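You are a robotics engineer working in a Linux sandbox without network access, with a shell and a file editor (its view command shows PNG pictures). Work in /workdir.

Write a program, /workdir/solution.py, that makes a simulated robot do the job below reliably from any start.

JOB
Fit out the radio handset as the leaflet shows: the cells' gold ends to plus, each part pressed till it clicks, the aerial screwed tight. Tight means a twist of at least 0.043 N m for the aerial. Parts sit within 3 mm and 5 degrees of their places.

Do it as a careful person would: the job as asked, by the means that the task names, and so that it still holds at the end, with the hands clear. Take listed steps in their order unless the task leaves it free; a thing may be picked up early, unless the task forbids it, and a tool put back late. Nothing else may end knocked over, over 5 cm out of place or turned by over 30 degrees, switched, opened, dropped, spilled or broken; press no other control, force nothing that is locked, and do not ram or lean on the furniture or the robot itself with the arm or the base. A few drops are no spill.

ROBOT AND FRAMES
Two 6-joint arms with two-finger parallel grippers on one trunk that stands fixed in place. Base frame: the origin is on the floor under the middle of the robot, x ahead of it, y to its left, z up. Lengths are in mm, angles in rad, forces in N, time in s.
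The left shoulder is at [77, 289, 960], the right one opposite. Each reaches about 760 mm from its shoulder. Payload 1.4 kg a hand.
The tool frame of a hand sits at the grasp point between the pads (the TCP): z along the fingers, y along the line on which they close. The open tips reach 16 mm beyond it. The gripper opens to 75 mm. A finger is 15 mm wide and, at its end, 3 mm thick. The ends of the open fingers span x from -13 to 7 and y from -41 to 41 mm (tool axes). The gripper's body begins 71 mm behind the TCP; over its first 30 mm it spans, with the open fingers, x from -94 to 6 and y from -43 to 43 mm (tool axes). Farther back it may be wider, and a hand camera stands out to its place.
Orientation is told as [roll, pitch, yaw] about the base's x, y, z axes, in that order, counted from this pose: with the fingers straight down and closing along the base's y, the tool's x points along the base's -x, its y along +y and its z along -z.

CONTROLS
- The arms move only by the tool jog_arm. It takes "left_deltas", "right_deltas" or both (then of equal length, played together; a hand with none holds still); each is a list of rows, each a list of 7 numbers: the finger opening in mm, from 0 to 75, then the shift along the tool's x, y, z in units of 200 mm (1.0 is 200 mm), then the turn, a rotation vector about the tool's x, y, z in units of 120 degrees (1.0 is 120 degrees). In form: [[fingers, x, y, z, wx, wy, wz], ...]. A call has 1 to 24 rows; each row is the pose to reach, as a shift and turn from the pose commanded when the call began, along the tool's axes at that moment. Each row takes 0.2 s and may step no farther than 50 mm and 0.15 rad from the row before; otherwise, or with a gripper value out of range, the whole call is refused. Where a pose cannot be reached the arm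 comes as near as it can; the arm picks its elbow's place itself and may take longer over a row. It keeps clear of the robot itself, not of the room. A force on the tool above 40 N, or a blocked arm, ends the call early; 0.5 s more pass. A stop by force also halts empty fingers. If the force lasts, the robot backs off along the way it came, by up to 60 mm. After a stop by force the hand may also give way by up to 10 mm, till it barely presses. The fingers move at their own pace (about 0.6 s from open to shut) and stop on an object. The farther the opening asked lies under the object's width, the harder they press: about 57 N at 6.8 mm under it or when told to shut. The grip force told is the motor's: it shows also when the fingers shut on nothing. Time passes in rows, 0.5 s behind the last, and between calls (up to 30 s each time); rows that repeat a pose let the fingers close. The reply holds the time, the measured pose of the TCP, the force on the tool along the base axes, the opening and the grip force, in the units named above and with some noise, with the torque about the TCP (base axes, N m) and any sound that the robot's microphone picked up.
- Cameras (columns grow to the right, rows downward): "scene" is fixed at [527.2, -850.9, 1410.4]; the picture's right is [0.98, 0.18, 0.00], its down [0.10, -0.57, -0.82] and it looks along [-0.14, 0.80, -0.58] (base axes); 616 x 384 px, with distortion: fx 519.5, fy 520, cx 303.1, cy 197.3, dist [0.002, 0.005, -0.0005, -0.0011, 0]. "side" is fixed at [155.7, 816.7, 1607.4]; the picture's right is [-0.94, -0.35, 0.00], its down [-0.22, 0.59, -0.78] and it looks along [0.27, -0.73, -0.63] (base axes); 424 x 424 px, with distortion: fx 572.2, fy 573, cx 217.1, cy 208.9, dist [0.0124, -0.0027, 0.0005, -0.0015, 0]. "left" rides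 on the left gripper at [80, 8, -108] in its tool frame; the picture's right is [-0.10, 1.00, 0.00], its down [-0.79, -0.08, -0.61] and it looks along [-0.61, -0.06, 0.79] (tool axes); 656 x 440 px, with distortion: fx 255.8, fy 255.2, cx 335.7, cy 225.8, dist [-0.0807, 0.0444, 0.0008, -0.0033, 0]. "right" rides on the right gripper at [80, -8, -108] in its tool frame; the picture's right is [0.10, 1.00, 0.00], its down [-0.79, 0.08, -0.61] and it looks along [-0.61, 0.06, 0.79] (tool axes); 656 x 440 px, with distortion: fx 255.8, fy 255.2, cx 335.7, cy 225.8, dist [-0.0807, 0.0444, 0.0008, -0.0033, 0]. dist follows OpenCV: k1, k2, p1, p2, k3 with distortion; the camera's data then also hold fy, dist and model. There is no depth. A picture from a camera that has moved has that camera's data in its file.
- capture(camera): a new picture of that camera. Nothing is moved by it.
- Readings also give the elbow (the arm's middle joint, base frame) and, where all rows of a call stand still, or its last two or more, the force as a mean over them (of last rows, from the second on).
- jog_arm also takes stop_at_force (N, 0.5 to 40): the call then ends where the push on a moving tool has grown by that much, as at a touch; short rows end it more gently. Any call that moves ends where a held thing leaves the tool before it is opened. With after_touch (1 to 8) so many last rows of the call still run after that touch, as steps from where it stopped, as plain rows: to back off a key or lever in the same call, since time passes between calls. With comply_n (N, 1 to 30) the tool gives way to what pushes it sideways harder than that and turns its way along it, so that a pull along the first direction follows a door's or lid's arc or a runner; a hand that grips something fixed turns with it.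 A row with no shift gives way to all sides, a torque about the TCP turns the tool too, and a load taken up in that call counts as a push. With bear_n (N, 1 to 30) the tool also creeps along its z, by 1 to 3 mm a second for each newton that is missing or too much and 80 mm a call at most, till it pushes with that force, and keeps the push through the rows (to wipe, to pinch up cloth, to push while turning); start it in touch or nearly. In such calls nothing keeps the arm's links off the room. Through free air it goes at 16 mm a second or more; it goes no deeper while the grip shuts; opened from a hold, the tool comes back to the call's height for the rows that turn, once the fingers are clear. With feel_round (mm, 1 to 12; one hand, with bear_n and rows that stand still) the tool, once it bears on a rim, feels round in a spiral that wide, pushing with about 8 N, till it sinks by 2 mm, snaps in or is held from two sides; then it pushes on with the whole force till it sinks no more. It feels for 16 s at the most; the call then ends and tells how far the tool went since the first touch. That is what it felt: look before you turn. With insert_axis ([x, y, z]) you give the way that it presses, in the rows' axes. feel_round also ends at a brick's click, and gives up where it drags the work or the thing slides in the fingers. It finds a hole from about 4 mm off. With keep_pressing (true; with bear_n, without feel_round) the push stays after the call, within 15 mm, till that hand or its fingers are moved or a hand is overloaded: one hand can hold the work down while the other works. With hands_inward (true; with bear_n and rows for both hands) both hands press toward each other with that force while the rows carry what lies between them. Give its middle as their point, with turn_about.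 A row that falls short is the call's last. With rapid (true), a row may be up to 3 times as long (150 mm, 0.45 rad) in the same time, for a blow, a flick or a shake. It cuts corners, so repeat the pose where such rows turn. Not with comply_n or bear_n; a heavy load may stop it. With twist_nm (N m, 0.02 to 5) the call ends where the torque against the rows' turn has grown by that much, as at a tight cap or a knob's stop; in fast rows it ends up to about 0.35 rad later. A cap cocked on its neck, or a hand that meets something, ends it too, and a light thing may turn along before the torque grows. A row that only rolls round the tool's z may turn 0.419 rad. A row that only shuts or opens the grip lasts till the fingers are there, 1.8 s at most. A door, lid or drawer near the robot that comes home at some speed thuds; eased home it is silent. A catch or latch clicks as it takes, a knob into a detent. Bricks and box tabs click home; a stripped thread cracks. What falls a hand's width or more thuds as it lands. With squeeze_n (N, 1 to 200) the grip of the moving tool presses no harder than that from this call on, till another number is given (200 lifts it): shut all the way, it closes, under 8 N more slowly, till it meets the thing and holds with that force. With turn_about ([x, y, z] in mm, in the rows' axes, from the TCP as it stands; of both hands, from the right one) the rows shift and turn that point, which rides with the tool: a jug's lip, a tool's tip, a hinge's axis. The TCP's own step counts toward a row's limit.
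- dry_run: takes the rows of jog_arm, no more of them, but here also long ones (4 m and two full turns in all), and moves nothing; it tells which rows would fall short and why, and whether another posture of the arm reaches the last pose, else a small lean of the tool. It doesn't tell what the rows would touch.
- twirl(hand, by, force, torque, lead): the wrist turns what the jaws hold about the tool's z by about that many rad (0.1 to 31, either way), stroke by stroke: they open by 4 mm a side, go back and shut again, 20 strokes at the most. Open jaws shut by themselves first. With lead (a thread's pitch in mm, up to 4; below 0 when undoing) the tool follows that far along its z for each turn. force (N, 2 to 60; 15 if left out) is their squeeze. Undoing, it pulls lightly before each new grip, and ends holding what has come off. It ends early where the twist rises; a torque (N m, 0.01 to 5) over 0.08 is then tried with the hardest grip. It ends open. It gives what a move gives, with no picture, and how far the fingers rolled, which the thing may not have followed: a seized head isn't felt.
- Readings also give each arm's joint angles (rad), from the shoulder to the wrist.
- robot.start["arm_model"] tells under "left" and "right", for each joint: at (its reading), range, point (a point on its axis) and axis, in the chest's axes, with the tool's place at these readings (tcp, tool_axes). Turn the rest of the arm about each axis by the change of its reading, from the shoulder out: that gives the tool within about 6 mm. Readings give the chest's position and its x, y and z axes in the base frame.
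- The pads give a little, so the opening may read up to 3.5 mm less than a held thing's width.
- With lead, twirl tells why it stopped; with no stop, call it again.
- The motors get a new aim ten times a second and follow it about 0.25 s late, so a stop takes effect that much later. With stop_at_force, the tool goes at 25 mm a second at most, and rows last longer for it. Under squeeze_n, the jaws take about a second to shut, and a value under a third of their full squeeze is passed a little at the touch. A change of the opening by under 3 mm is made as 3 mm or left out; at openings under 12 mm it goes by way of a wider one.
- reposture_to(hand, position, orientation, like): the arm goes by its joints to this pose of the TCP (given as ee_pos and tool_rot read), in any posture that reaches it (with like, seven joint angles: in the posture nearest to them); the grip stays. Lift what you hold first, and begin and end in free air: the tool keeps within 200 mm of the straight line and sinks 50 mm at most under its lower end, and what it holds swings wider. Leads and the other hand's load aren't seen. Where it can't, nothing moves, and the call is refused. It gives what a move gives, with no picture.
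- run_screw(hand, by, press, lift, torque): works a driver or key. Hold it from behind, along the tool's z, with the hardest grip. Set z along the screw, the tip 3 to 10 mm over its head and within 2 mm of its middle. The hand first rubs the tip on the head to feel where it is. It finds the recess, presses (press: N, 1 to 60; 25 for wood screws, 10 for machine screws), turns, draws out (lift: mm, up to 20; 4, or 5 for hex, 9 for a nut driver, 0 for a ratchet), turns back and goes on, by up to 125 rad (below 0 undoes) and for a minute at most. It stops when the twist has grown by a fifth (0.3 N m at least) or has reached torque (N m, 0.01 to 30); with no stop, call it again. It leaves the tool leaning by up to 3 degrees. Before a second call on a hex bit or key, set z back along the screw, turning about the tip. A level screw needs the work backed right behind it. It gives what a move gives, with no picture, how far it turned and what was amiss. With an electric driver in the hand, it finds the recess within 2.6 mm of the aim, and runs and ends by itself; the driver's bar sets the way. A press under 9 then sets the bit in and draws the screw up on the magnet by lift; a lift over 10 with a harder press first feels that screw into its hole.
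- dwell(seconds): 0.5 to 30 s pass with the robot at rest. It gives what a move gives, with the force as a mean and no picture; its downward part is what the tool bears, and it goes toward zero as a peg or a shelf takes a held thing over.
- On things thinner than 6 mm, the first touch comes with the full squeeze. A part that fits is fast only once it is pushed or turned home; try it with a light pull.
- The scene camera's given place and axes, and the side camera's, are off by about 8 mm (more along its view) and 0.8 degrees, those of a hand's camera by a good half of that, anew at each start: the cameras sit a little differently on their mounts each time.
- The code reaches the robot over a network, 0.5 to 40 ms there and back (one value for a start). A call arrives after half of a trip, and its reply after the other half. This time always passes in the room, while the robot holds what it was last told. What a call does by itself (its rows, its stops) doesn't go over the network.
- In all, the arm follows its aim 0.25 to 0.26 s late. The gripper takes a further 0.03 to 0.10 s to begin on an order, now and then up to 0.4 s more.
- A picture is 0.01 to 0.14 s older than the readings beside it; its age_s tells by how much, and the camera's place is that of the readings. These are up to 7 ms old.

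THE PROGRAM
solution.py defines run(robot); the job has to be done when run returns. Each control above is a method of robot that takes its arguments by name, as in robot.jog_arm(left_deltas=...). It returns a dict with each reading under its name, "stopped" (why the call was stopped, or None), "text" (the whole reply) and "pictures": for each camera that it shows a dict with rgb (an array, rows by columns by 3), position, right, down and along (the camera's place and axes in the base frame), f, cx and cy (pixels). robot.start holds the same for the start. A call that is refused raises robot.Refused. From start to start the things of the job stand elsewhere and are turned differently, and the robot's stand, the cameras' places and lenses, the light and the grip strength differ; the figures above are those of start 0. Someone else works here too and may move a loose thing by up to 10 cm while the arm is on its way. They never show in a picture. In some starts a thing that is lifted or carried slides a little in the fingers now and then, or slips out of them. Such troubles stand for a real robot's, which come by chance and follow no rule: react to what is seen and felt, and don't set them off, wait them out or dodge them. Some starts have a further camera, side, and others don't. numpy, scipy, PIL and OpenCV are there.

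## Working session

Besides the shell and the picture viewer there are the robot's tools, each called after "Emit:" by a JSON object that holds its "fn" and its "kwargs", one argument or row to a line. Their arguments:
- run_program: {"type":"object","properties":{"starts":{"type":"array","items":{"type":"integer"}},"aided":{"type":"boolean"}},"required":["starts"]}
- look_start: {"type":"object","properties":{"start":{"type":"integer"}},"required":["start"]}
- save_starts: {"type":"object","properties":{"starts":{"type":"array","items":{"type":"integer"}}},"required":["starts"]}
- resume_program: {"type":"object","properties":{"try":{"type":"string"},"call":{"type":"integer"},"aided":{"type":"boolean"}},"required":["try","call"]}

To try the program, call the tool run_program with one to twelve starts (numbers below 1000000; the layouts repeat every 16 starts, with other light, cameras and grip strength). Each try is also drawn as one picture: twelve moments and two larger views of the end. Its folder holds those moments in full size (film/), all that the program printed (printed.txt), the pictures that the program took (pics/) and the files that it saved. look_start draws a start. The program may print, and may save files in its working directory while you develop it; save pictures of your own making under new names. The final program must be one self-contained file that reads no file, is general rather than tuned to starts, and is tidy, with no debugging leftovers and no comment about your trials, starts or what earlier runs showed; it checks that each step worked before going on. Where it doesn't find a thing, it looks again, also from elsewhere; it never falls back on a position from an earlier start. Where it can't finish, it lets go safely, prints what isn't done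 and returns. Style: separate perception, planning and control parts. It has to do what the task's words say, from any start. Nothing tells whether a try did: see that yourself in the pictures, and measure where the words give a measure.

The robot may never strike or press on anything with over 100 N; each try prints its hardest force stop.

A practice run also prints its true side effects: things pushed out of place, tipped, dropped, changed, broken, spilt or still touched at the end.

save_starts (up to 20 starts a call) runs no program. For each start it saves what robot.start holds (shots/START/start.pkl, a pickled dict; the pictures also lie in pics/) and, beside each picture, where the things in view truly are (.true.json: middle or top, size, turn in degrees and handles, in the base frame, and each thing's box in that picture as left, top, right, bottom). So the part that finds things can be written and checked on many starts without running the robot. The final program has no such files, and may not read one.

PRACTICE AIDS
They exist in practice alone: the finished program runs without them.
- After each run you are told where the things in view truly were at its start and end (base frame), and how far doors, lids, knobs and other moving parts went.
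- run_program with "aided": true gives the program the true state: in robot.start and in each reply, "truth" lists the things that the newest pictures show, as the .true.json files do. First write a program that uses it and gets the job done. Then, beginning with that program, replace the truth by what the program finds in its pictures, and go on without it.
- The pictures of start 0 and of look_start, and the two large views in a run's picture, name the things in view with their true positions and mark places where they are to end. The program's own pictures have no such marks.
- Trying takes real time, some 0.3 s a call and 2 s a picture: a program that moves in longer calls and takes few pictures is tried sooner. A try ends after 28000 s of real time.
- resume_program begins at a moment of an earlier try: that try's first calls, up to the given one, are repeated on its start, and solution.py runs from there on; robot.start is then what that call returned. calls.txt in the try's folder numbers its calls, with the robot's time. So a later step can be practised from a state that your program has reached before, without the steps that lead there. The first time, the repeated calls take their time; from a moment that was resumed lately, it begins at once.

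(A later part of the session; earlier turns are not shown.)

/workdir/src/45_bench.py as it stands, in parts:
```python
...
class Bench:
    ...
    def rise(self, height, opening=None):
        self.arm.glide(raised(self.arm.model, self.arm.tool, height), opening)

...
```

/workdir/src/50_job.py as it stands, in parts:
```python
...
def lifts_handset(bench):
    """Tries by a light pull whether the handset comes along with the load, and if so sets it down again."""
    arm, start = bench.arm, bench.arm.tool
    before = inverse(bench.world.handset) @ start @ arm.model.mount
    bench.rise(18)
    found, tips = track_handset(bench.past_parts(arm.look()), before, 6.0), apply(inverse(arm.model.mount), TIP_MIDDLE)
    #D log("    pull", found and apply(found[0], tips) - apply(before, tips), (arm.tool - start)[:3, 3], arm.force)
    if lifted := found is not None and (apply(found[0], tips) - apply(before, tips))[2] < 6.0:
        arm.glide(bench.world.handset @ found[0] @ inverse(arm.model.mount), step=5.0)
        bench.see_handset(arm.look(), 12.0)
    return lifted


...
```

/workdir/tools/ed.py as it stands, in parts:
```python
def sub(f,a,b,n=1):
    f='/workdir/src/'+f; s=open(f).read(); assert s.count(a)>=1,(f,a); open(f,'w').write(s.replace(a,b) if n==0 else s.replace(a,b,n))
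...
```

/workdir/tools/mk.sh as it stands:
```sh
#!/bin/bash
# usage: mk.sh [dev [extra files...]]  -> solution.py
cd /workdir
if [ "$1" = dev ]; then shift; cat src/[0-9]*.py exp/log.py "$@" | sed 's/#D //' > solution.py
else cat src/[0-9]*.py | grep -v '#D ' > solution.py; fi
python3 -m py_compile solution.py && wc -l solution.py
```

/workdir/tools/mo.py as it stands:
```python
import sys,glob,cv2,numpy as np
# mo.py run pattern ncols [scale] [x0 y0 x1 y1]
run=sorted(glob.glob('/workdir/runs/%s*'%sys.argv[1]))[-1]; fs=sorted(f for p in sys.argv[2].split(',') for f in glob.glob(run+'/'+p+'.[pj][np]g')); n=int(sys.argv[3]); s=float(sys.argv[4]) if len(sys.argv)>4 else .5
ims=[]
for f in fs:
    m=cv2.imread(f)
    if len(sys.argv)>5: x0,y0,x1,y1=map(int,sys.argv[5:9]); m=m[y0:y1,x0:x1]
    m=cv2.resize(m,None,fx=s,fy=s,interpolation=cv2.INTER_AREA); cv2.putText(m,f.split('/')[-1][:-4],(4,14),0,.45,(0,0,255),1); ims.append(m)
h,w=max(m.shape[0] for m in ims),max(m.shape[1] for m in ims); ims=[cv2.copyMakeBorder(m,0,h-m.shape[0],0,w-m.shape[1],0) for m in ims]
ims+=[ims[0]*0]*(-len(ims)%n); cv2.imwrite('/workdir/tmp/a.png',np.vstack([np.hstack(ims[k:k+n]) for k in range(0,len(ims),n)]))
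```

View /workdir/runs/051_start37/film.png

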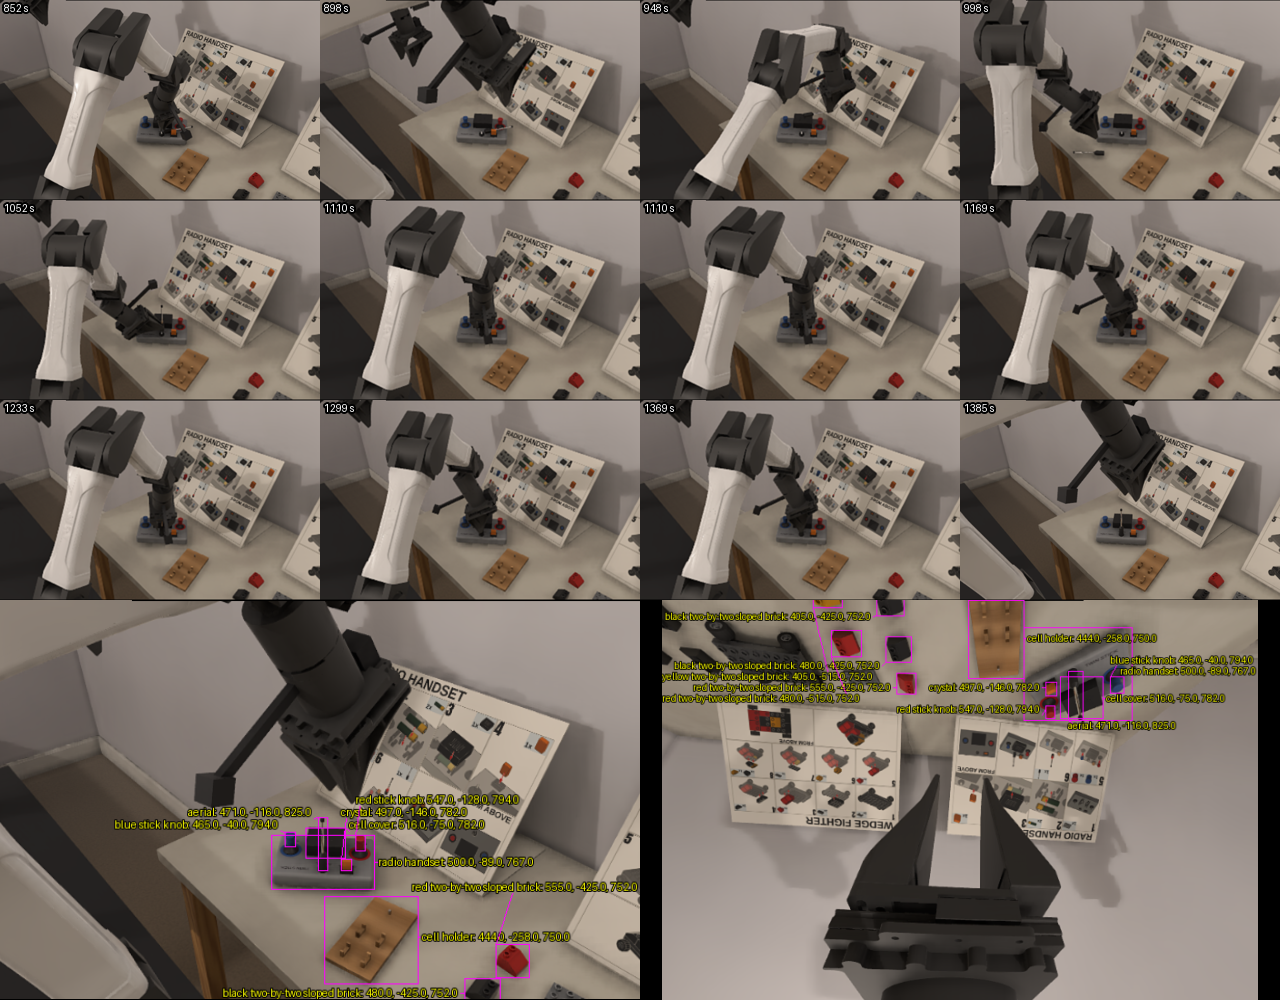

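```bash
cd /workdir && cat > tmp/e.py <<'EOF'
exec(open('/workdir/tools/ed.py').read())
sub('50_job.py',"    bench.rise(18)\n","    bench.rise(24)\n")
EOF
python3 tmp/e.py && tools/mk.sh dev && cp -r src tmp/src_v6
```

```text
2579 solution.py
```

Emit:
{"fn": "run_program", "kwargs": {
  "starts": [208,209,210,211,212,213,214,215,216,217]
}}

```text
start 208: the program ran to its end; ended at 939 s after 470 calls; force stops 0; side effects: none; picture: runs/052_start208/film.png
truly, at the start (base frame, mm): radio handset middle [512.0, -40.0, 767.0], turned -15.0 degrees; green cell middle [528.0, -178.0, 747.0], turned 19.0 degrees; green cell middle [544.0, -258.0, 747.0], turned -81.0 degrees; cell cover middle [456.0, 128.0, 752.0], turned 62.0 degrees; crystal middle [372.0, -50.0, 744.0], turned 130.0 degrees; red stick knob middle [329.0, 32.0, 750.0], turned 69.0 degrees; blue stick knob middle [362.0, 156.0, 750.0], turned 93.0 degrees; aerial middle [482.0, -198.0, 798.0], turned -77.0 degrees; cell holder middle [431.0, -210.0, 750.0], turned -77.0 degrees; black two-by-two sloped brick middle [405.0, -375.0, 752.0], turned 94.0 degrees; black two-by-two sloped brick middle [480.0, -375.0, 752.0], turned 97.0 degrees; red two-by-two sloped brick middle [555.0, -375.0, 752.0], turned -90.0 degrees; yellow two-by-two sloped brick middle [405.0, -465.0, 752.0], turned 87.0 degrees; red two-by-two sloped brick middle [480.0, -465.0, 752.0], turned 92.0 degrees; grey two-by-four building plate middle [555.0, -465.0, 745.0], turned -82.0 degrees; leaflet middle [728.0, -47.0, 873.0], turned -92.0 degrees
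truly, at the end (base frame, mm): radio handset middle [511.0, -42.0, 767.0], turned -15.0 degrees; green cell middle [509.0, -47.0, 781.0], turned -17.0 degrees; green cell middle [501.0, -76.0, 781.0], turned -18.0 degrees; cell cover middle [505.0, -62.0, 782.0], turned -16.0 degrees; crystal middle [483.0, 9.0, 782.0], turned 164.0 degrees; red stick knob middle [451.0, -33.0, 794.0], turned 53.0 degrees; blue stick knob middle [566.0, -65.0, 794.0], turned 57.0 degrees; aerial middle [521.0, -3.0, 825.0], turned -39.0 degrees; black two-by-two sloped brick middle [405.0, -375.0, 752.0], turned 94.0 degrees; cell holder middle [427.0, -211.0, 750.0], turned -77.0 degrees; black two-by-two sloped brick middle [480.0, -375.0, 752.0], turned 97.0 degrees; yellow two-by-two sloped brick middle [405.0, -465.0, 752.0], turned 87.0 degrees; red two-by-two sloped brick middle [480.0, -465.0, 752.0], turned 92.0 degrees; red two-by-two sloped brick middle [555.0, -375.0, 752.0], turned -90.0 degrees; grey two-by-four building plate middle [555.0, -465.0, 745.0], turned -82.0 degrees; toy wheel middle [485.0, -561.0, 754.0], turned to 0.0 degrees (shut 0.0, open 360.0)
truly, parts that move: toy wheel turns from 0 (shut) to 360 (open) degrees: 0 at the start, 0 to 0 on the way, 0 at the end
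The handset is fitted out.

start 209: the program ran to its end; ended at 1250 s after 602 calls; force stops 0; side effects: none; picture: runs/052_start209/film.png
truly, at the start (base frame, mm): radio handset middle [522.0, 122.0, 767.0], turned -148.0 degrees; green cell middle [470.0, -12.0, 752.0], turned -93.0 degrees; green cell middle [447.0, -125.0, 747.0], turned 16.0 degrees; cell cover middle [352.0, 49.0, 752.0], turned 43.0 degrees; crystal middle [346.0, 222.0, 744.0], turned -102.0 degrees; red stick knob middle [389.0, 289.0, 750.0], turned 104.0 degrees; blue stick knob middle [544.0, 309.0, 750.0], turned 7.0 degrees; aerial middle [492.0, -62.0, 798.0], turned -90.0 degrees; yellow two-by-two sloped brick middle [405.0, -315.0, 752.0], turned 87.0 degrees; toy wheel middle [485.0, -411.0, 754.0], turned to 0.0 degrees (shut 0.0, open 360.0); red two-by-two sloped brick middle [480.0, -315.0, 752.0], turned 92.0 degrees; black two-by-two sloped brick middle [405.0, -225.0, 752.0], turned 94.0 degrees; toy wheel middle [485.0, -509.0, 754.0], turned to 0.0 degrees (shut 0.0, open 360.0); dark grey wheeled base middle [525.0, -460.0, 758.0], turned -90.0 degrees; black two-by-two sloped brick middle [480.0, -225.0, 752.0], turned 97.0 degrees; toy wheel middle [565.0, -411.0, 754.0], turned to 0.0 degrees (shut 0.0, open 360.0)
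truly, at the end (base frame, mm): radio handset middle [517.0, 122.0, 767.0], turned -147.0 degrees; green cell middle [498.0, 152.0, 781.0], turned -148.0 degrees; cell cover middle [506.0, 140.0, 782.0], turned 34.0 degrees; crystal middle [573.0, 110.0, 782.0], turned 34.0 degrees; red stick knob middle [563.0, 162.0, 794.0], turned 62.0 degrees; blue stick knob middle [463.0, 96.0, 794.0], turned -20.0 degrees; aerial middle [540.0, 89.0, 825.0], turned -33.0 degrees; yellow two-by-two sloped brick middle [405.0, -315.0, 752.0], turned 87.0 degrees; black two-by-two sloped brick middle [405.0, -225.0, 752.0], turned 94.0 degrees; red two-by-two sloped brick middle [480.0, -315.0, 752.0], turned 92.0 degrees; black two-by-two sloped brick middle [480.0, -225.0, 752.0], turned 97.0 degrees; toy wheel middle [485.0, -411.0, 754.0], turned to 0.0 degrees (shut 0.0, open 360.0); dark grey wheeled base middle [525.0, -460.0, 758.0], turned -90.0 degrees; grey two-by-four building plate middle [555.0, -315.0, 745.0], turned -82.0 degrees; toy wheel middle [485.0, -509.0, 754.0], turned to 0.0 degrees (shut 0.0, open 360.0); red two-by-two sloped brick middle [555.0, -225.0, 752.0], turned -90.0 degrees
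truly, parts that move: toy wheel turns from 0 (shut) to 360 (open) degrees: 0 at the start, 0 to 0 on the way, 0 at the end; toy wheel turns from 0 (shut) to 360 (open) degrees: 0 at the start, 0 to 0 on the way, 0 at the end; toy wheel turns from 0 (shut) to 360 (open) degrees: 0 at the start, 0 to 0 on the way, 0 at the end; toy wheel turns from 0 (shut) to 360 (open) degrees: 0 at the start, 0 to 0 on the way, 0 at the end
The handset is fitted out.

start 210: the program ran to its end; ended at 1115 s after 566 calls; force stops 0; side effects: none; picture: runs/052_start210/film.png
truly, at the start (base frame, mm): radio handset middle [477.0, -79.0, 767.0], turned 149.0 degrees; green cell middle [627.0, 7.0, 747.0], turned -23.0 degrees; green cell middle [354.0, 1.0, 747.0], turned -66.0 degrees; cell cover middle [548.0, 58.0, 752.0], turned -26.0 degrees; crystal middle [421.0, 90.0, 744.0], turned -153.0 degrees; red stick knob middle [446.0, 167.0, 750.0], turned 113.0 degrees; blue stick knob middle [361.0, 63.0, 750.0], turned -59.0 degrees; aerial middle [689.0, -168.0, 798.0], turned -49.0 degrees; cell holder middle [650.0, -203.0, 750.0], turned -49.0 degrees
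truly, at the end (base frame, mm): radio handset middle [476.0, -85.0, 767.0], turned 144.0 degrees; green cell middle [497.0, -56.0, 781.0], turned 142.0 degrees; green cell middle [479.0, -80.0, 782.0], turned 144.0 degrees; cell cover middle [488.0, -68.0, 782.0], turned -36.0 degrees; crystal middle [484.0, -142.0, 782.0], turned 145.0 degrees; red stick knob middle [529.0, -114.0, 794.0], turned 79.0 degrees; blue stick knob middle [432.0, -43.0, 794.0], turned -67.0 degrees; aerial middle [452.0, -117.0, 825.0], turned -27.0 degrees
truly, parts that move: toy wheel turns from 0 (shut) to 360 (open) degrees: 0 at the start, 0 to 0 on the way, 0 at the end
  TROUBLE the blue knob is not where it was clock 585.5
  look round 0
  look round 0
The handset is fitted out.

start 211: the program ran to its end; ended at 1046 s after 510 calls; force stops 0; side effects: none; picture: runs/052_start211/film.png
truly, at the start (base frame, mm): radio handset middle [481.0, 114.0, 767.0], turned 8.0 degrees; green cell middle [631.0, -17.0, 747.0], turned 33.0 degrees; green cell middle [500.0, -134.0, 747.0], turned -143.0 degrees; cell cover middle [609.0, 294.0, 752.0], turned 11.0 degrees; crystal middle [394.0, 237.0, 744.0], turned 71.0 degrees; red stick knob middle [559.0, 220.0, 750.0], turned 79.0 degrees; blue stick knob middle [655.0, 172.0, 750.0], turned 148.0 degrees; aerial middle [523.0, -34.0, 798.0], turned -77.0 degrees; yellow two-by-two sloped brick middle [455.0, -315.0, 752.0], turned 87.0 degrees; toy wheel middle [535.0, -411.0, 754.0], turned to 0.0 degrees (shut 0.0, open 360.0); black two-by-two sloped brick middle [455.0, -225.0, 752.0], turned 94.0 degrees; toy wheel middle [535.0, -509.0, 754.0], turned to 0.0 degrees (shut 0.0, open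 360.0); red two-by-two sloped brick middle [530.0, -315.0, 752.0], turned 92.0 degrees; dark grey wheeled base middle [575.0, -460.0, 758.0], turned -90.0 degrees; black two-by-four brick middle [530.0, -605.0, 752.0], turned -96.0 degrees; black two-by-two sloped brick middle [530.0, -225.0, 752.0], turned 97.0 degrees
truly, at the end (base frame, mm): radio handset middle [485.0, 112.0, 767.0], turned 7.0 degrees; green cell middle [489.0, 76.0, 781.0], turned 8.0 degrees; green cell middle [486.0, 106.0, 781.0], turned 6.0 degrees; cell cover middle [487.0, 91.0, 782.0], turned 7.0 degrees; crystal middle [440.0, 147.0, 782.0], turned -172.0 degrees; red stick knob middle [426.0, 96.0, 794.0], turned 73.0 degrees; blue stick knob middle [545.0, 111.0, 794.0], turned 140.0 degrees; aerial middle [480.0, 151.0, 825.0], turned -10.0 degrees; yellow two-by-two sloped brick middle [455.0, -315.0, 752.0], turned 87.0 degrees; black two-by-two sloped brick middle [455.0, -225.0, 752.0], turned 94.0 degrees; red two-by-two sloped brick middle [530.0, -315.0, 752.0], turned 92.0 degrees; black two-by-two sloped brick middle [530.0, -225.0, 752.0], turned 97.0 degrees; toy wheel middle [535.0, -411.0, 754.0], turned to 0.0 degrees (shut 0.0, open 360.0); dark grey wheeled base middle [575.0, -460.0, 758.0], turned -90.0 degrees; toy wheel middle [535.0, -509.0, 754.0], turned to 0.0 degrees (shut 0.0, open 360.0); grey two-by-four building plate middle [605.0, -315.0, 745.0], turned -82.0 degrees
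truly, parts that move: toy wheel turns from 0 (shut) to 360 (open) degrees: 0 at the start, 0 to 0 on the way, 0 at the end; toy wheel turns from 0 (shut) to 360 (open) degrees: 0 at the start, 0 to 0 on the way, 0 at the end; toy wheel turns from 0 (shut) to 360 (open) degrees: 0 at the start, 0 to 0 on the way, 0 at the end
The handset is fitted out.

start 212: the program ran to its end; ended at 1060 s after 522 calls; force stops 0; side effects: none; picture: runs/052_start212/film.png
truly, at the start (base frame, mm): radio handset middle [479.0, -11.0, 767.0], turned 2.0 degrees; green cell middle [612.0, -224.0, 747.0], turned 29.0 degrees; green cell middle [464.0, -132.0, 747.0], turned -8.0 degrees; cell cover middle [570.0, 140.0, 752.0], turned 147.0 degrees; crystal middle [433.0, 95.0, 744.0], turned 85.0 degrees; red stick knob middle [495.0, 205.0, 750.0], turned 173.0 degrees; blue stick knob middle [660.0, 227.0, 750.0], turned -169.0 degrees; aerial middle [527.0, -192.0, 798.0], turned -97.0 degrees; yellow two-by-two sloped brick middle [455.0, -415.0, 752.0], turned 87.0 degrees; black two-by-two sloped brick middle [455.0, -325.0, 752.0], turned 94.0 degrees; red two-by-two sloped brick middle [530.0, -415.0, 752.0], turned 92.0 degrees; toy wheel middle [535.0, -511.0, 754.0], turned to 0.0 degrees (shut 0.0, open 360.0); black two-by-two sloped brick middle [530.0, -325.0, 752.0], turned 97.0 degrees; dark grey wheeled base middle [575.0, -560.0, 758.0], turned -90.0 degrees; cell holder middle [475.0, -186.0, 750.0], turned -97.0 degrees; grey two-by-four building plate middle [605.0, -415.0, 745.0], turned -82.0 degrees
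truly, at the end (base frame, mm): radio handset middle [480.0, -11.0, 767.0], turned 0.0 degrees; green cell middle [480.0, -47.0, 781.0], turned 0.0 degrees; cell cover middle [480.0, -32.0, 782.0], turned -179.0 degrees; crystal middle [440.0, 30.0, 782.0], turned -179.0 degrees; red stick knob middle [420.0, -20.0, 794.0], turned 99.0 degrees; blue stick knob middle [540.0, -19.0, 794.0], turned 173.0 degrees; aerial middle [480.0, 29.0, 825.0], turned -16.0 degrees; black two-by-two sloped brick middle [455.0, -325.0, 752.0], turned 94.0 degrees; yellow two-by-two sloped brick middle [455.0, -415.0, 752.0], turned 87.0 degrees; cell holder middle [472.0, -188.0, 750.0], turned -97.0 degrees; black two-by-two sloped brick middle [530.0, -325.0, 752.0], turned 97.0 degrees; red two-by-two sloped brick middle [530.0, -415.0, 752.0], turned 92.0 degrees; red two-by-two sloped brick middle [605.0, -325.0, 752.0], turned -90.0 degrees; toy wheel middle [535.0, -511.0, 754.0], turned to 0.0 degrees (shut 0.0, open 360.0)
truly, parts that move: toy wheel turns from 0 (shut) to 360 (open) degrees: 0 at the start, 0 to 0 on the way, 0 at the end
The handset is fitted out.

start 213: the program ran to its end; ended at 1044 s after 498 calls; force stops 0; side effects: none; picture: runs/052_start213/film.png
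truly, at the start (base frame, mm): radio handset middle [522.0, -74.0, 767.0], turned 138.0 degrees; green cell middle [580.0, -223.0, 747.0], turned 60.0 degrees; green cell middle [495.0, 74.0, 747.0], turned 86.0 degrees; cell cover middle [351.0, -141.0, 752.0], turned -96.0 degrees; crystal middle [367.0, 20.0, 744.0], turned -94.0 degrees; red stick knob middle [351.0, -52.0, 750.0], turned 26.0 degrees; blue stick knob middle [434.0, 84.0, 750.0], turned 114.0 degrees; aerial middle [497.0, -245.0, 798.0], turned -76.0 degrees; cell holder middle [446.0, -258.0, 750.0], turned -76.0 degrees; black two-by-two sloped brick middle [405.0, -425.0, 752.0], turned 94.0 degrees; black two-by-two sloped brick middle [480.0, -425.0, 752.0], turned 97.0 degrees; red two-by-two sloped brick middle [555.0, -425.0, 752.0], turned -90.0 degrees; yellow two-by-two sloped brick middle [405.0, -515.0, 752.0], turned 87.0 degrees
truly, at the end (base frame, mm): radio handset middle [519.0, -74.0, 767.0], turned 136.0 degrees; green cell middle [544.0, -48.0, 781.0], turned 134.0 degrees; green cell middle [523.0, -70.0, 781.0], turned 138.0 degrees; cell cover middle [533.0, -59.0, 782.0], turned -44.0 degrees; crystal middle [519.0, -131.0, 782.0], turned 135.0 degrees; red stick knob middle [567.0, -110.0, 794.0], turned 52.0 degrees; blue stick knob middle [481.0, -27.0, 794.0], turned 88.0 degrees; aerial middle [491.0, -103.0, 825.0], turned -40.0 degrees; black two-by-two sloped brick middle [405.0, -425.0, 752.0], turned 94.0 degrees; cell holder middle [445.0, -258.0, 750.0], turned -76.0 degrees; black two-by-two sloped brick middle [480.0, -425.0, 752.0], turned 97.0 degrees; yellow two-by-two sloped brick middle [405.0, -515.0, 752.0], turned 87.0 degrees; red two-by-two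 sloped brick middle [555.0, -425.0, 752.0], turned -90.0 degrees; red two-by-two sloped brick middle [480.0, -515.0, 752.0], turned 92.0 degrees
The handset is fitted out.

start 214: the program ran to its end; ended at 1863 s after 906 calls; force stops 0; side effects: none; picture: runs/052_start214/film.png
truly, at the start (base frame, mm): radio handset middle [530.0, 129.0, 767.0], turned 90.0 degrees; green cell middle [696.0, -34.0, 747.0], turned -13.0 degrees; green cell middle [519.0, -234.0, 747.0], turned 137.0 degrees; cell cover middle [680.0, 84.0, 752.0], turned 71.0 degrees; crystal middle [442.0, 65.0, 744.0], turned -10.0 degrees; red stick knob middle [435.0, 198.0, 750.0], turned 172.0 degrees; blue stick knob middle [491.0, -165.0, 750.0], turned 108.0 degrees; aerial middle [591.0, -49.0, 798.0], turned -81.0 degrees; cell holder middle [539.0, -57.0, 750.0], turned -81.0 degrees; black two-by-two sloped brick middle [505.0, -325.0, 752.0], turned 94.0 degrees; black two-by-two sloped brick middle [580.0, -325.0, 752.0], turned 97.0 degrees; yellow two-by-two sloped brick middle [505.0, -415.0, 752.0], turned 87.0 degrees
truly, at the end (base frame, mm): radio handset middle [525.0, 123.0, 767.0], turned 95.0 degrees; green cell middle [561.0, 126.0, 781.0], turned 97.0 degrees; green cell middle [531.0, 123.0, 782.0], turned 98.0 degrees; cell cover middle [546.0, 125.0, 782.0], turned 95.0 degrees; crystal middle [488.0, 80.0, 782.0], turned -85.0 degrees; red stick knob middle [538.0, 64.0, 794.0], turned -168.0 degrees; blue stick knob middle [528.0, 183.0, 794.0], turned 118.0 degrees; aerial middle [486.0, 119.0, 825.0], turned -7.0 degrees; black two-by-two sloped brick middle [505.0, -325.0, 752.0], turned 94.0 degrees; yellow two-by-two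 sloped brick middle [505.0, -415.0, 752.0], turned 87.0 degrees; black two-by-two sloped brick middle [580.0, -325.0, 752.0], turned 97.0 degrees; red two-by-two sloped brick middle [580.0, -415.0, 752.0], turned 92.0 degrees
truly, parts that move: toy wheel turns from 0 (shut) to 360 (open) degrees: 0 at the start, 0 to 0 on the way, 0 at the end
  TROUBLE the fingers did not close squarely on the second cell clock 342.7
  TROUBLE the second cell is not where it was clock 351.6
  look round 0
  TROUBLE the cover is not where it was clock 592.0
  look round 0
  TROUBLE the cover is not where it was clock 665.3
  look round 1
  TROUBLE the cover is not where it was clock 830.2
  look round 2
  TROUBLE the crystal is not where it was clock 1098.6
  look round 0
The handset is fitted out.

start 215: the program ran to its end; ended at 1213 s after 572 calls; force stops 0; side effects: none; picture: runs/052_start215/film.png
truly, at the start (base frame, mm): radio handset middle [473.0, 34.0, 767.0], turned -89.0 degrees; green cell middle [571.0, -97.0, 747.0], turned 107.0 degrees; green cell middle [590.0, -185.0, 747.0], turned 145.0 degrees; cell cover middle [594.0, 117.0, 752.0], turned -159.0 degrees; crystal middle [519.0, 188.0, 744.0], turned -29.0 degrees; red stick knob middle [392.0, 255.0, 750.0], turned -147.0 degrees; blue stick knob middle [430.0, 161.0, 750.0], turned -45.0 degrees; aerial middle [525.0, -133.0, 798.0], turned -90.0 degrees; yellow two-by-two sloped brick middle [455.0, -365.0, 752.0], turned 87.0 degrees; black two-by-two sloped brick middle [455.0, -275.0, 752.0], turned 94.0 degrees; toy wheel middle [535.0, -461.0, 754.0], turned to 0.0 degrees (shut 0.0, open 360.0); red two-by-two sloped brick middle [530.0, -365.0, 752.0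], turned 92.0 degrees; toy wheel middle [535.0, -559.0, 754.0], turned to 0.0 degrees (shut 0.0, open 360.0); dark grey wheeled base middle [575.0, -510.0, 758.0], turned -90.0 degrees; black two-by-two sloped brick middle [530.0, -275.0, 752.0], turned 97.0 degrees; black two-by-four brick middle [530.0, -655.0, 752.0], turned -96.0 degrees
truly, at the end (base frame, mm): radio handset middle [470.0, 36.0, 767.0], turned -87.0 degrees; green cell middle [464.0, 36.0, 781.0], turned -85.0 degrees; green cell middle [434.0, 34.0, 781.0], turned -86.0 degrees; cell cover middle [449.0, 35.0, 782.0], turned 93.0 degrees; crystal middle [510.0, 78.0, 782.0], turned 93.0 degrees; red stick knob middle [460.0, 96.0, 794.0], turned -146.0 degrees; blue stick knob middle [465.0, -24.0, 794.0], turned -29.0 degrees; aerial middle [510.0, 38.0, 825.0], turned -14.0 degrees; black two-by-two sloped brick middle [455.0, -275.0, 752.0], turned 94.0 degrees; yellow two-by-two sloped brick middle [455.0, -365.0, 752.0], turned 87.0 degrees; black two-by-two sloped brick middle [530.0, -275.0, 752.0], turned 97.0 degrees; red two-by-two sloped brick middle [530.0, -365.0, 752.0], turned 92.0 degrees; cell holder middle [472.0, -133.0, 750.0], turned -90.0 degrees; toy wheel middle [535.0, -461.0, 754.0], turned to 0.0 degrees (shut 0.0, open 360.0); red two-by-two sloped brick middle [605.0, -275.0, 752.0], turned -90.0 degrees
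truly, parts that move: toy wheel turns from 0 (shut) to 360 (open) degrees: 0 at the start, 0 to 0 on the way, 0 at the end; toy wheel turns from 0 (shut) to 360 (open) degrees: 0 at the start, 0 to 0 on the way, 0 at the end; toy wheel turns from 0 (shut) to 360 (open) degrees: 0 at the start, 0 to 0 on the way, 0 at the end
The handset is fitted out.

start 216: the program ran to its end; ended at 1218 s after 578 calls; force stops 0; side effects: none; picture: runs/052_start216/film.png
truly, at the start (base frame, mm): radio handset middle [433.0, 53.0, 767.0], turned -86.0 degrees; green cell middle [618.0, 7.0, 747.0], turned 82.0 degrees; green cell middle [599.0, 83.0, 747.0], turned -134.0 degrees; cell cover middle [386.0, 208.0, 752.0], turned 85.0 degrees; crystal middle [485.0, 185.0, 744.0], turned 42.0 degrees; red stick knob middle [549.0, -35.0, 750.0], turned -169.0 degrees; blue stick knob middle [523.0, 110.0, 750.0], turned -114.0 degrees; aerial middle [471.0, -90.0, 798.0], turned -90.0 degrees; cell holder middle [419.0, -90.0, 750.0], turned -90.0 degrees; black two-by-two sloped brick middle [405.0, -275.0, 752.0], turned 94.0 degrees; black two-by-two sloped brick middle [480.0, -275.0, 752.0], turned 97.0 degrees; yellow two-by-two sloped brick middle [405.0, -365.0, 752.0], turned 87.0 degrees; red two-by-two sloped brick middle [555.0, -275.0, 752.0], turned -90.0 degrees; red two-by-two sloped brick middle [480.0, -365.0, 752.0], turned 92.0 degrees
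truly, at the end (base frame, mm): radio handset middle [432.0, 52.0, 767.0], turned -89.0 degrees; green cell middle [396.0, 51.0, 782.0], turned -90.0 degrees; green cell middle [426.0, 52.0, 781.0], turned -88.0 degrees; cell cover middle [411.0, 52.0, 782.0], turned 91.0 degrees; crystal middle [472.0, 93.0, 782.0], turned -90.0 degrees; red stick knob middle [423.0, 112.0, 794.0], turned -126.0 degrees; blue stick knob middle [426.0, -8.0, 794.0], turned -133.0 degrees; aerial middle [472.0, 53.0, 825.0], turned -24.0 degrees; black two-by-two sloped brick middle [405.0, -275.0, 752.0], turned 94.0 degrees; yellow two-by-two sloped brick middle [405.0, -365.0, 752.0], turned 87.0 degrees; black two-by-two sloped brick middle [480.0, -275.0, 752.0], turned 97.0 degrees; red two-by-two sloped brick middle [480.0, -365.0, 752.0], turned 92.0 degrees; toy wheel middle [485.0, -461.0, 754.0], turned to 0.0 degrees (shut 0.0, open 360.0); red two-by-two sloped brick middle [555.0, -275.0, 752.0], turned -90.0 degrees; cell holder middle [417.0, -91.0, 750.0], turned -90.0 degrees; grey two-by-four building plate middle [555.0, -365.0, 745.0], turned -82.0 degrees
truly, parts that move: toy wheel turns from 0 (shut) to 360 (open) degrees: 0 at the start, 0 to 0 on the way, 0 at the end
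  TROUBLE a pose is out of reach clock 306.4
  TROUBLE the second cell is not where it was clock 319.8
  look round 0
The handset is fitted out.

start 217: the program ran to its end; ended at 943 s after 457 calls; force stops 0; side effects: none; picture: runs/052_start217/film.png
truly, at the start (base frame, mm): radio handset middle [490.0, -35.0, 767.0], turned -174.0 degrees; green cell middle [617.0, -245.0, 747.0], turned -139.0 degrees; green cell middle [413.0, -303.0, 747.0], turned 174.0 degrees; cell cover middle [612.0, 108.0, 752.0], turned 169.0 degrees; crystal middle [484.0, 147.0, 744.0], turned 34.0 degrees; red stick knob middle [398.0, 132.0, 750.0], turned -85.0 degrees; blue stick knob middle [507.0, 77.0, 750.0], turned -156.0 degrees; aerial middle [639.0, -173.0, 798.0], turned -89.0 degrees; cell holder middle [587.0, -174.0, 750.0], turned -89.0 degrees; black two-by-two sloped brick middle [455.0, -375.0, 752.0], turned 94.0 degrees; black two-by-two sloped brick middle [530.0, -375.0, 752.0], turned 97.0 degrees
truly, at the end (base frame, mm): radio handset middle [491.0, -37.0, 767.0], turned -173.0 degrees; green cell middle [487.0, -1.0, 781.0], turned -172.0 degrees; green cell middle [490.0, -31.0, 781.0], turned -174.0 degrees; cell cover middle [488.0, -16.0, 782.0], turned -174.0 degrees; crystal middle [535.0, -73.0, 782.0], turned 7.0 degrees; red stick knob middle [549.0, -22.0, 794.0], turned -112.0 degrees; blue stick knob middle [430.0, -36.0, 794.0], turned 12.0 degrees; aerial middle [495.0, -76.0, 825.0], turned -34.0 degrees; black two-by-two sloped brick middle [455.0, -375.0, 752.0], turned 94.0 degrees; yellow two-by-two sloped brick middle [455.0, -465.0, 752.0], turned 87.0 degrees; black two-by-two sloped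 brick middle [530.0, -375.0, 752.0], turned 97.0 degrees; red two-by-two sloped brick middle [530.0, -465.0, 752.0], turned 92.0 degrees; red two-by-two sloped brick middle [605.0, -375.0, 752.0], turned -90.0 degrees
truly, parts that move: toy wheel turns from 0 (shut) to 360 (open) degrees: 0 at the start, 0 to 0 on the way, 0 at the end
The handset is fitted out.
```

```bash
cd /workdir && grep -v 'held False\|handset moved\|path\| trim \|fits\|stroke' runs/052_start214/log.txt | cut -c1-170 | awk '/\[d/{printf "%s ",$1; next}{print}' | sed -n 1,135p
```

```text
calibrated 25 misfit 0.99 [529.4 129.5 738.6] 90.35613445644151 [True, True]
  found cell [ 519.8 -234.2  745.3] tilt 0 0.85
  found cell [695.6 -32.5 745.6] tilt 1 0.66
  found cover [679.4  85.0 749.7] tilt 0 0.94
  found crystal [441.0  65.2 742.6] tilt 90 0.99
  found red knob [433.8 197.6 748.6] tilt 0 1.00
  found blue knob [ 491.0 -164.7  748.5] tilt 0 1.00
  found aerial [589.9 -48.0 796.5] tilt 0 0.95
  @73 
  take first cell right cost 10.7 lean 8 skew 0.0 opening 34 [ 519.8 -234.2  745.3]
[d001]     part [ 1.3 -1.6  0.0 -0.1 -0.1 -0.2]
[d002]     part [ 0.3 -0.0 -0.2 -0.1 -0.1  0.6]
    width 12.8 of 14.0 [ 1.1 -0.7 -1.0  0.1 -0.0  0.3]
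[d003]   @81 
  deliver first cell relay lean 7 [ 538.0 -168.4  758.2] cost 10
[d004]   @90 
  take first cell left cost 3.6 lean 45 skew 0.0 opening 34 [ 539.6 -171.0  745.6]
[d005]     part [-2.7  1.6 -0.5  0.0  0.0  0.1]
[d006]     part None
[d007]     part None
    width 12.8 of 14.0 [-2.5 -0.4  0.7 -0.1 -0.5  0.2]
[d008]   @107 
  deliver first cell seat lean 32 [535.3 133.2 796.7] cost 1
[d009] [d010]     held None [0.0 0.0 0.0] [0.0 0.0 0.0] w 12.8
    in -1 [ 4.0  0.2  4.4 -0.0 -0.3 -0.0] [-0.5 -0.8  1.6] w 12.8 
    3.5 [-0.9  1.7  4.0  0.4 -0.2  0.5] [-6.0  2.6  1.0] w 12.8 
    -2.0 [-0.3  1.0 -0.4  0.3 -0.5  0.4] [-3.3  1.9  2.0] w 12.8 
  @121 
  poke first cell left 0.0 lean 0
    8 [-0.2 -2.3  3.3] [1.7 0.0 6.8] 
    14 [-0.3  1.2 -2.9] [ 1.1 -1.8 10.4] snap
FITTED first cell clock 296.2
  @137 
  take second cell left cost 26.7 lean 53 skew 0.0 opening 26 [695.6 -32.5 745.6]
[d011]     part [ 2.0 -0.1  0.3 -0.0 -0.2  0.7]
[d012]     part None
[d013]     part None
[d014]     part None
    width 0.0 of 14.0 [ 1.8  0.2  0.9 -0.3 -0.1  0.4]
  TROUBLE the fingers did not close squarely on the second cell clock 342.7
  @162 
  take second cell left cost 28.5 lean 53 skew 0.0 opening 26 [697.6 -32.6 745.9]
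[d015]     part None
  TROUBLE the second cell is not where it was clock 351.6
  @168 
  look round 0
  found cell [530.7 126.8 784.3] tilt 13 0.72
  found cell [684.7 -79.6 745.3] tilt 1 0.57
  found cover [678.8  84.9 749.6] tilt 0 0.90
  found crystal [440.6  65.1 742.5] tilt 90 1.00
  found red knob [433.3 197.3 748.6] tilt 0 1.00
  found blue knob [ 490.8 -164.7  748.4] tilt 0 1.00
  found aerial [589.7 -48.2 796.4] tilt 0 1.00
  @197 
  take second cell right cost 26.3 lean 45 skew 0.6 opening 51 [684.7 -79.6 745.3]
[d016]     part [ 3.5  0.6  0.5 -0.0 -0.1 -0.4]
[d017]     part [-1.9 -1.3  0.5 -0.0 -0.1 -0.3]
    width 12.5 of 14.0 [-4.2  1.3  1.1 -0.4 -0.4 -0.1]
  @208 
  take second cell right cost 22.2 lean 45 skew 0.0 opening 34 [688.5 -82.8 746.3]
[d018]     part [ 2.5  3.4  0.6  0.1 -0.3 -1.3]
[d019]     part [-3.7  1.4 -0.2 -0.0  0.1  0.3]
[d020]     part None
    width 12.5 of 14.0 [-1.8  0.5 -0.4 -0.2 -0.2  0.2]
[d021]   @218 
  deliver second cell relay lean 46 [ 523.2 -237.1  756.1] cost 19
[d022]   @229 
  take second cell right cost 11.4 lean 30 skew 0.0 opening 34 [ 529.4 -240.4  745.6]
[d023]     part [ 0.4  0.9  0.4 -0.1 -0.3 -0.2]
[d024]     part [-0.3  0.1  0.3 -0.0 -0.1  0.1]
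    width 12.8 of 14.0 [-1.0 -0.1  0.2  0.1  0.1 -0.0]
[d025]   @237 
  deliver second cell seat lean 48 [561.6 122.2 794.0] cost 11
[d026] [d027]     in -1 [ 2.6  0.5  4.5  0.5 -0.2 -0.3] [0.0 0.7 1.6] w 12.5 
    3.5 [-0.3  0.1 -0.7 -0.2 -0.3  0.1] [ 7.5  6.3 -0.8] w 12.5 
    -2.0 [ 0.1  0.3 -1.0 -0.3 -0.5  0.2] [6.8 5.8 1.0] w 12.5 
  @250 
  poke second cell left 0.0 lean -8
    8 [ 0.0 -0.2  2.9] [-0.1  0.1  8.4] 
    14 [ 1.1  1.5 -1.5] [ 1.9 -0.1 12.0] 
    20 [ 2.8  2.3 -6.6] [-1.0 -0.9 18.0] snap
FITTED second cell clock 582.9
  @279 
  take cover left cost 18.2 lean 35 skew 0.0 opening 75 [678.8  84.9 749.6]
[d028]     part None
  TROUBLE the cover is not where it was clock 592.0
  @286 
  look round 0
  found cover [678.8  84.6 749.7] tilt 0 0.91
  found crystal [440.7  64.8 742.5] tilt 90 1.00
  found red knob [433.3 197.3 748.7] tilt 0 1.00
  found blue knob [ 490.7 -165.0  748.6] tilt 0 1.00
  found aerial [590.0 -48.5 796.4] tilt 0 1.00
  @315 
  take cover left cost 20.6 lean 35 skew 0.0 opening 75 [678.8  84.6 749.7]
[d029]     part None
  TROUBLE the cover is not where it was clock 665.3
  @323 
  look round 1
  found cover [679.3  84.8 749.7] tilt 0 0.97
  found crystal [440.6  65.1 742.5] tilt 90 0.99
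  found red knob [433.9 197.6 748.5] tilt 0 1.00
  found blue knob [ 490.2 -164.8  748.5] tilt 0 1.00
  found aerial [590.1 -48.1 796.2] tilt 0 0.97
  @392 
  take cover left cost 23.2 lean 35 skew 0.0 opening 75 [679.3  84.8 749.7]
[d030]     part None
  TROUBLE the cover is not where it was clock 830.2
  @398 
  look round 2
  found cover [678.5  84.9 749.9] tilt 0 0.91
  found crystal [440.8  65.1 742.5] tilt 90 1.00
  found red knob [433.8 197.7 748.6] tilt 0 1.00
  found blue knob [ 490.7 -164.9  748.6] tilt 0 1.00
  found aerial [590.5 -48.3 796.6] tilt 0 0.95
  @467 
  take cover left cost 25.6 lean 35 skew 0.0 opening 75 [678.5  84.9 749.9]
[d031]     part [ 2.2 -1.6  0.3 -0.1  0.1 -0.0]
[d032]     part None
    width 64.1 of 64.8 [-1.1  0.8 -0.4 -0.2 -0.2  0.2]
[d033]   @475 
  deliver cover relay lean 35 [622.0 200.0 766.1] cost 10
[d034]   @486 
  take cover left cost 2.6 lean 30 skew 0.0 opening 75 [649.2 199.1 749.9]
[d035]     part [-0.3  0.1  0.0 -0.0  0.0 -0.3]
[d036]     part [ 0.8 -1.0  0.0  0.0 -0.0 -0.5]
    width 64.4 of 64.8 [ 0.7 -0.6  0.3 -0.4 -0.1 -0.4]
[d037]   @495 
  deliver cover seat lean 30 [546.3 128.5 793.9] cost 1
[d038] [d039]     trimmed [-0.7 -2.7 24.4] [-0.2 -0.3  0.1] [-1.1  0.4 -0.3] w 64.4 
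    lowered [ 0.2  0.6 14.3] [ 0.8 -0.6  0.1] [-3.6  1.1  0.5] w 64.4 
    sunk [ 0.5 -0.1  0.9] [ 0.9 -0.3  0.1] [ 1.1 -1.1  3.8] w 64.4 
    try [0.0 0.0] sight [-0.0 -1.0] height 0.9
    10 [ 1.0  1.2 -1.3] [ 1.3 -0.3  0.1] [-1.8  0.1  6.6] w 64.4 
    16 [ 1.0  3.7 -3.8] [ 1.8 -0.4  0.1] [ 0.6  0.5 13.2] w 64.4 
```

```bash
cd /workdir && python3 tools/mo.py 052_start214 'd028*,d029*,d030*,d031*,d011*,d012*' 2 0.55
```

```text
(no output)
```

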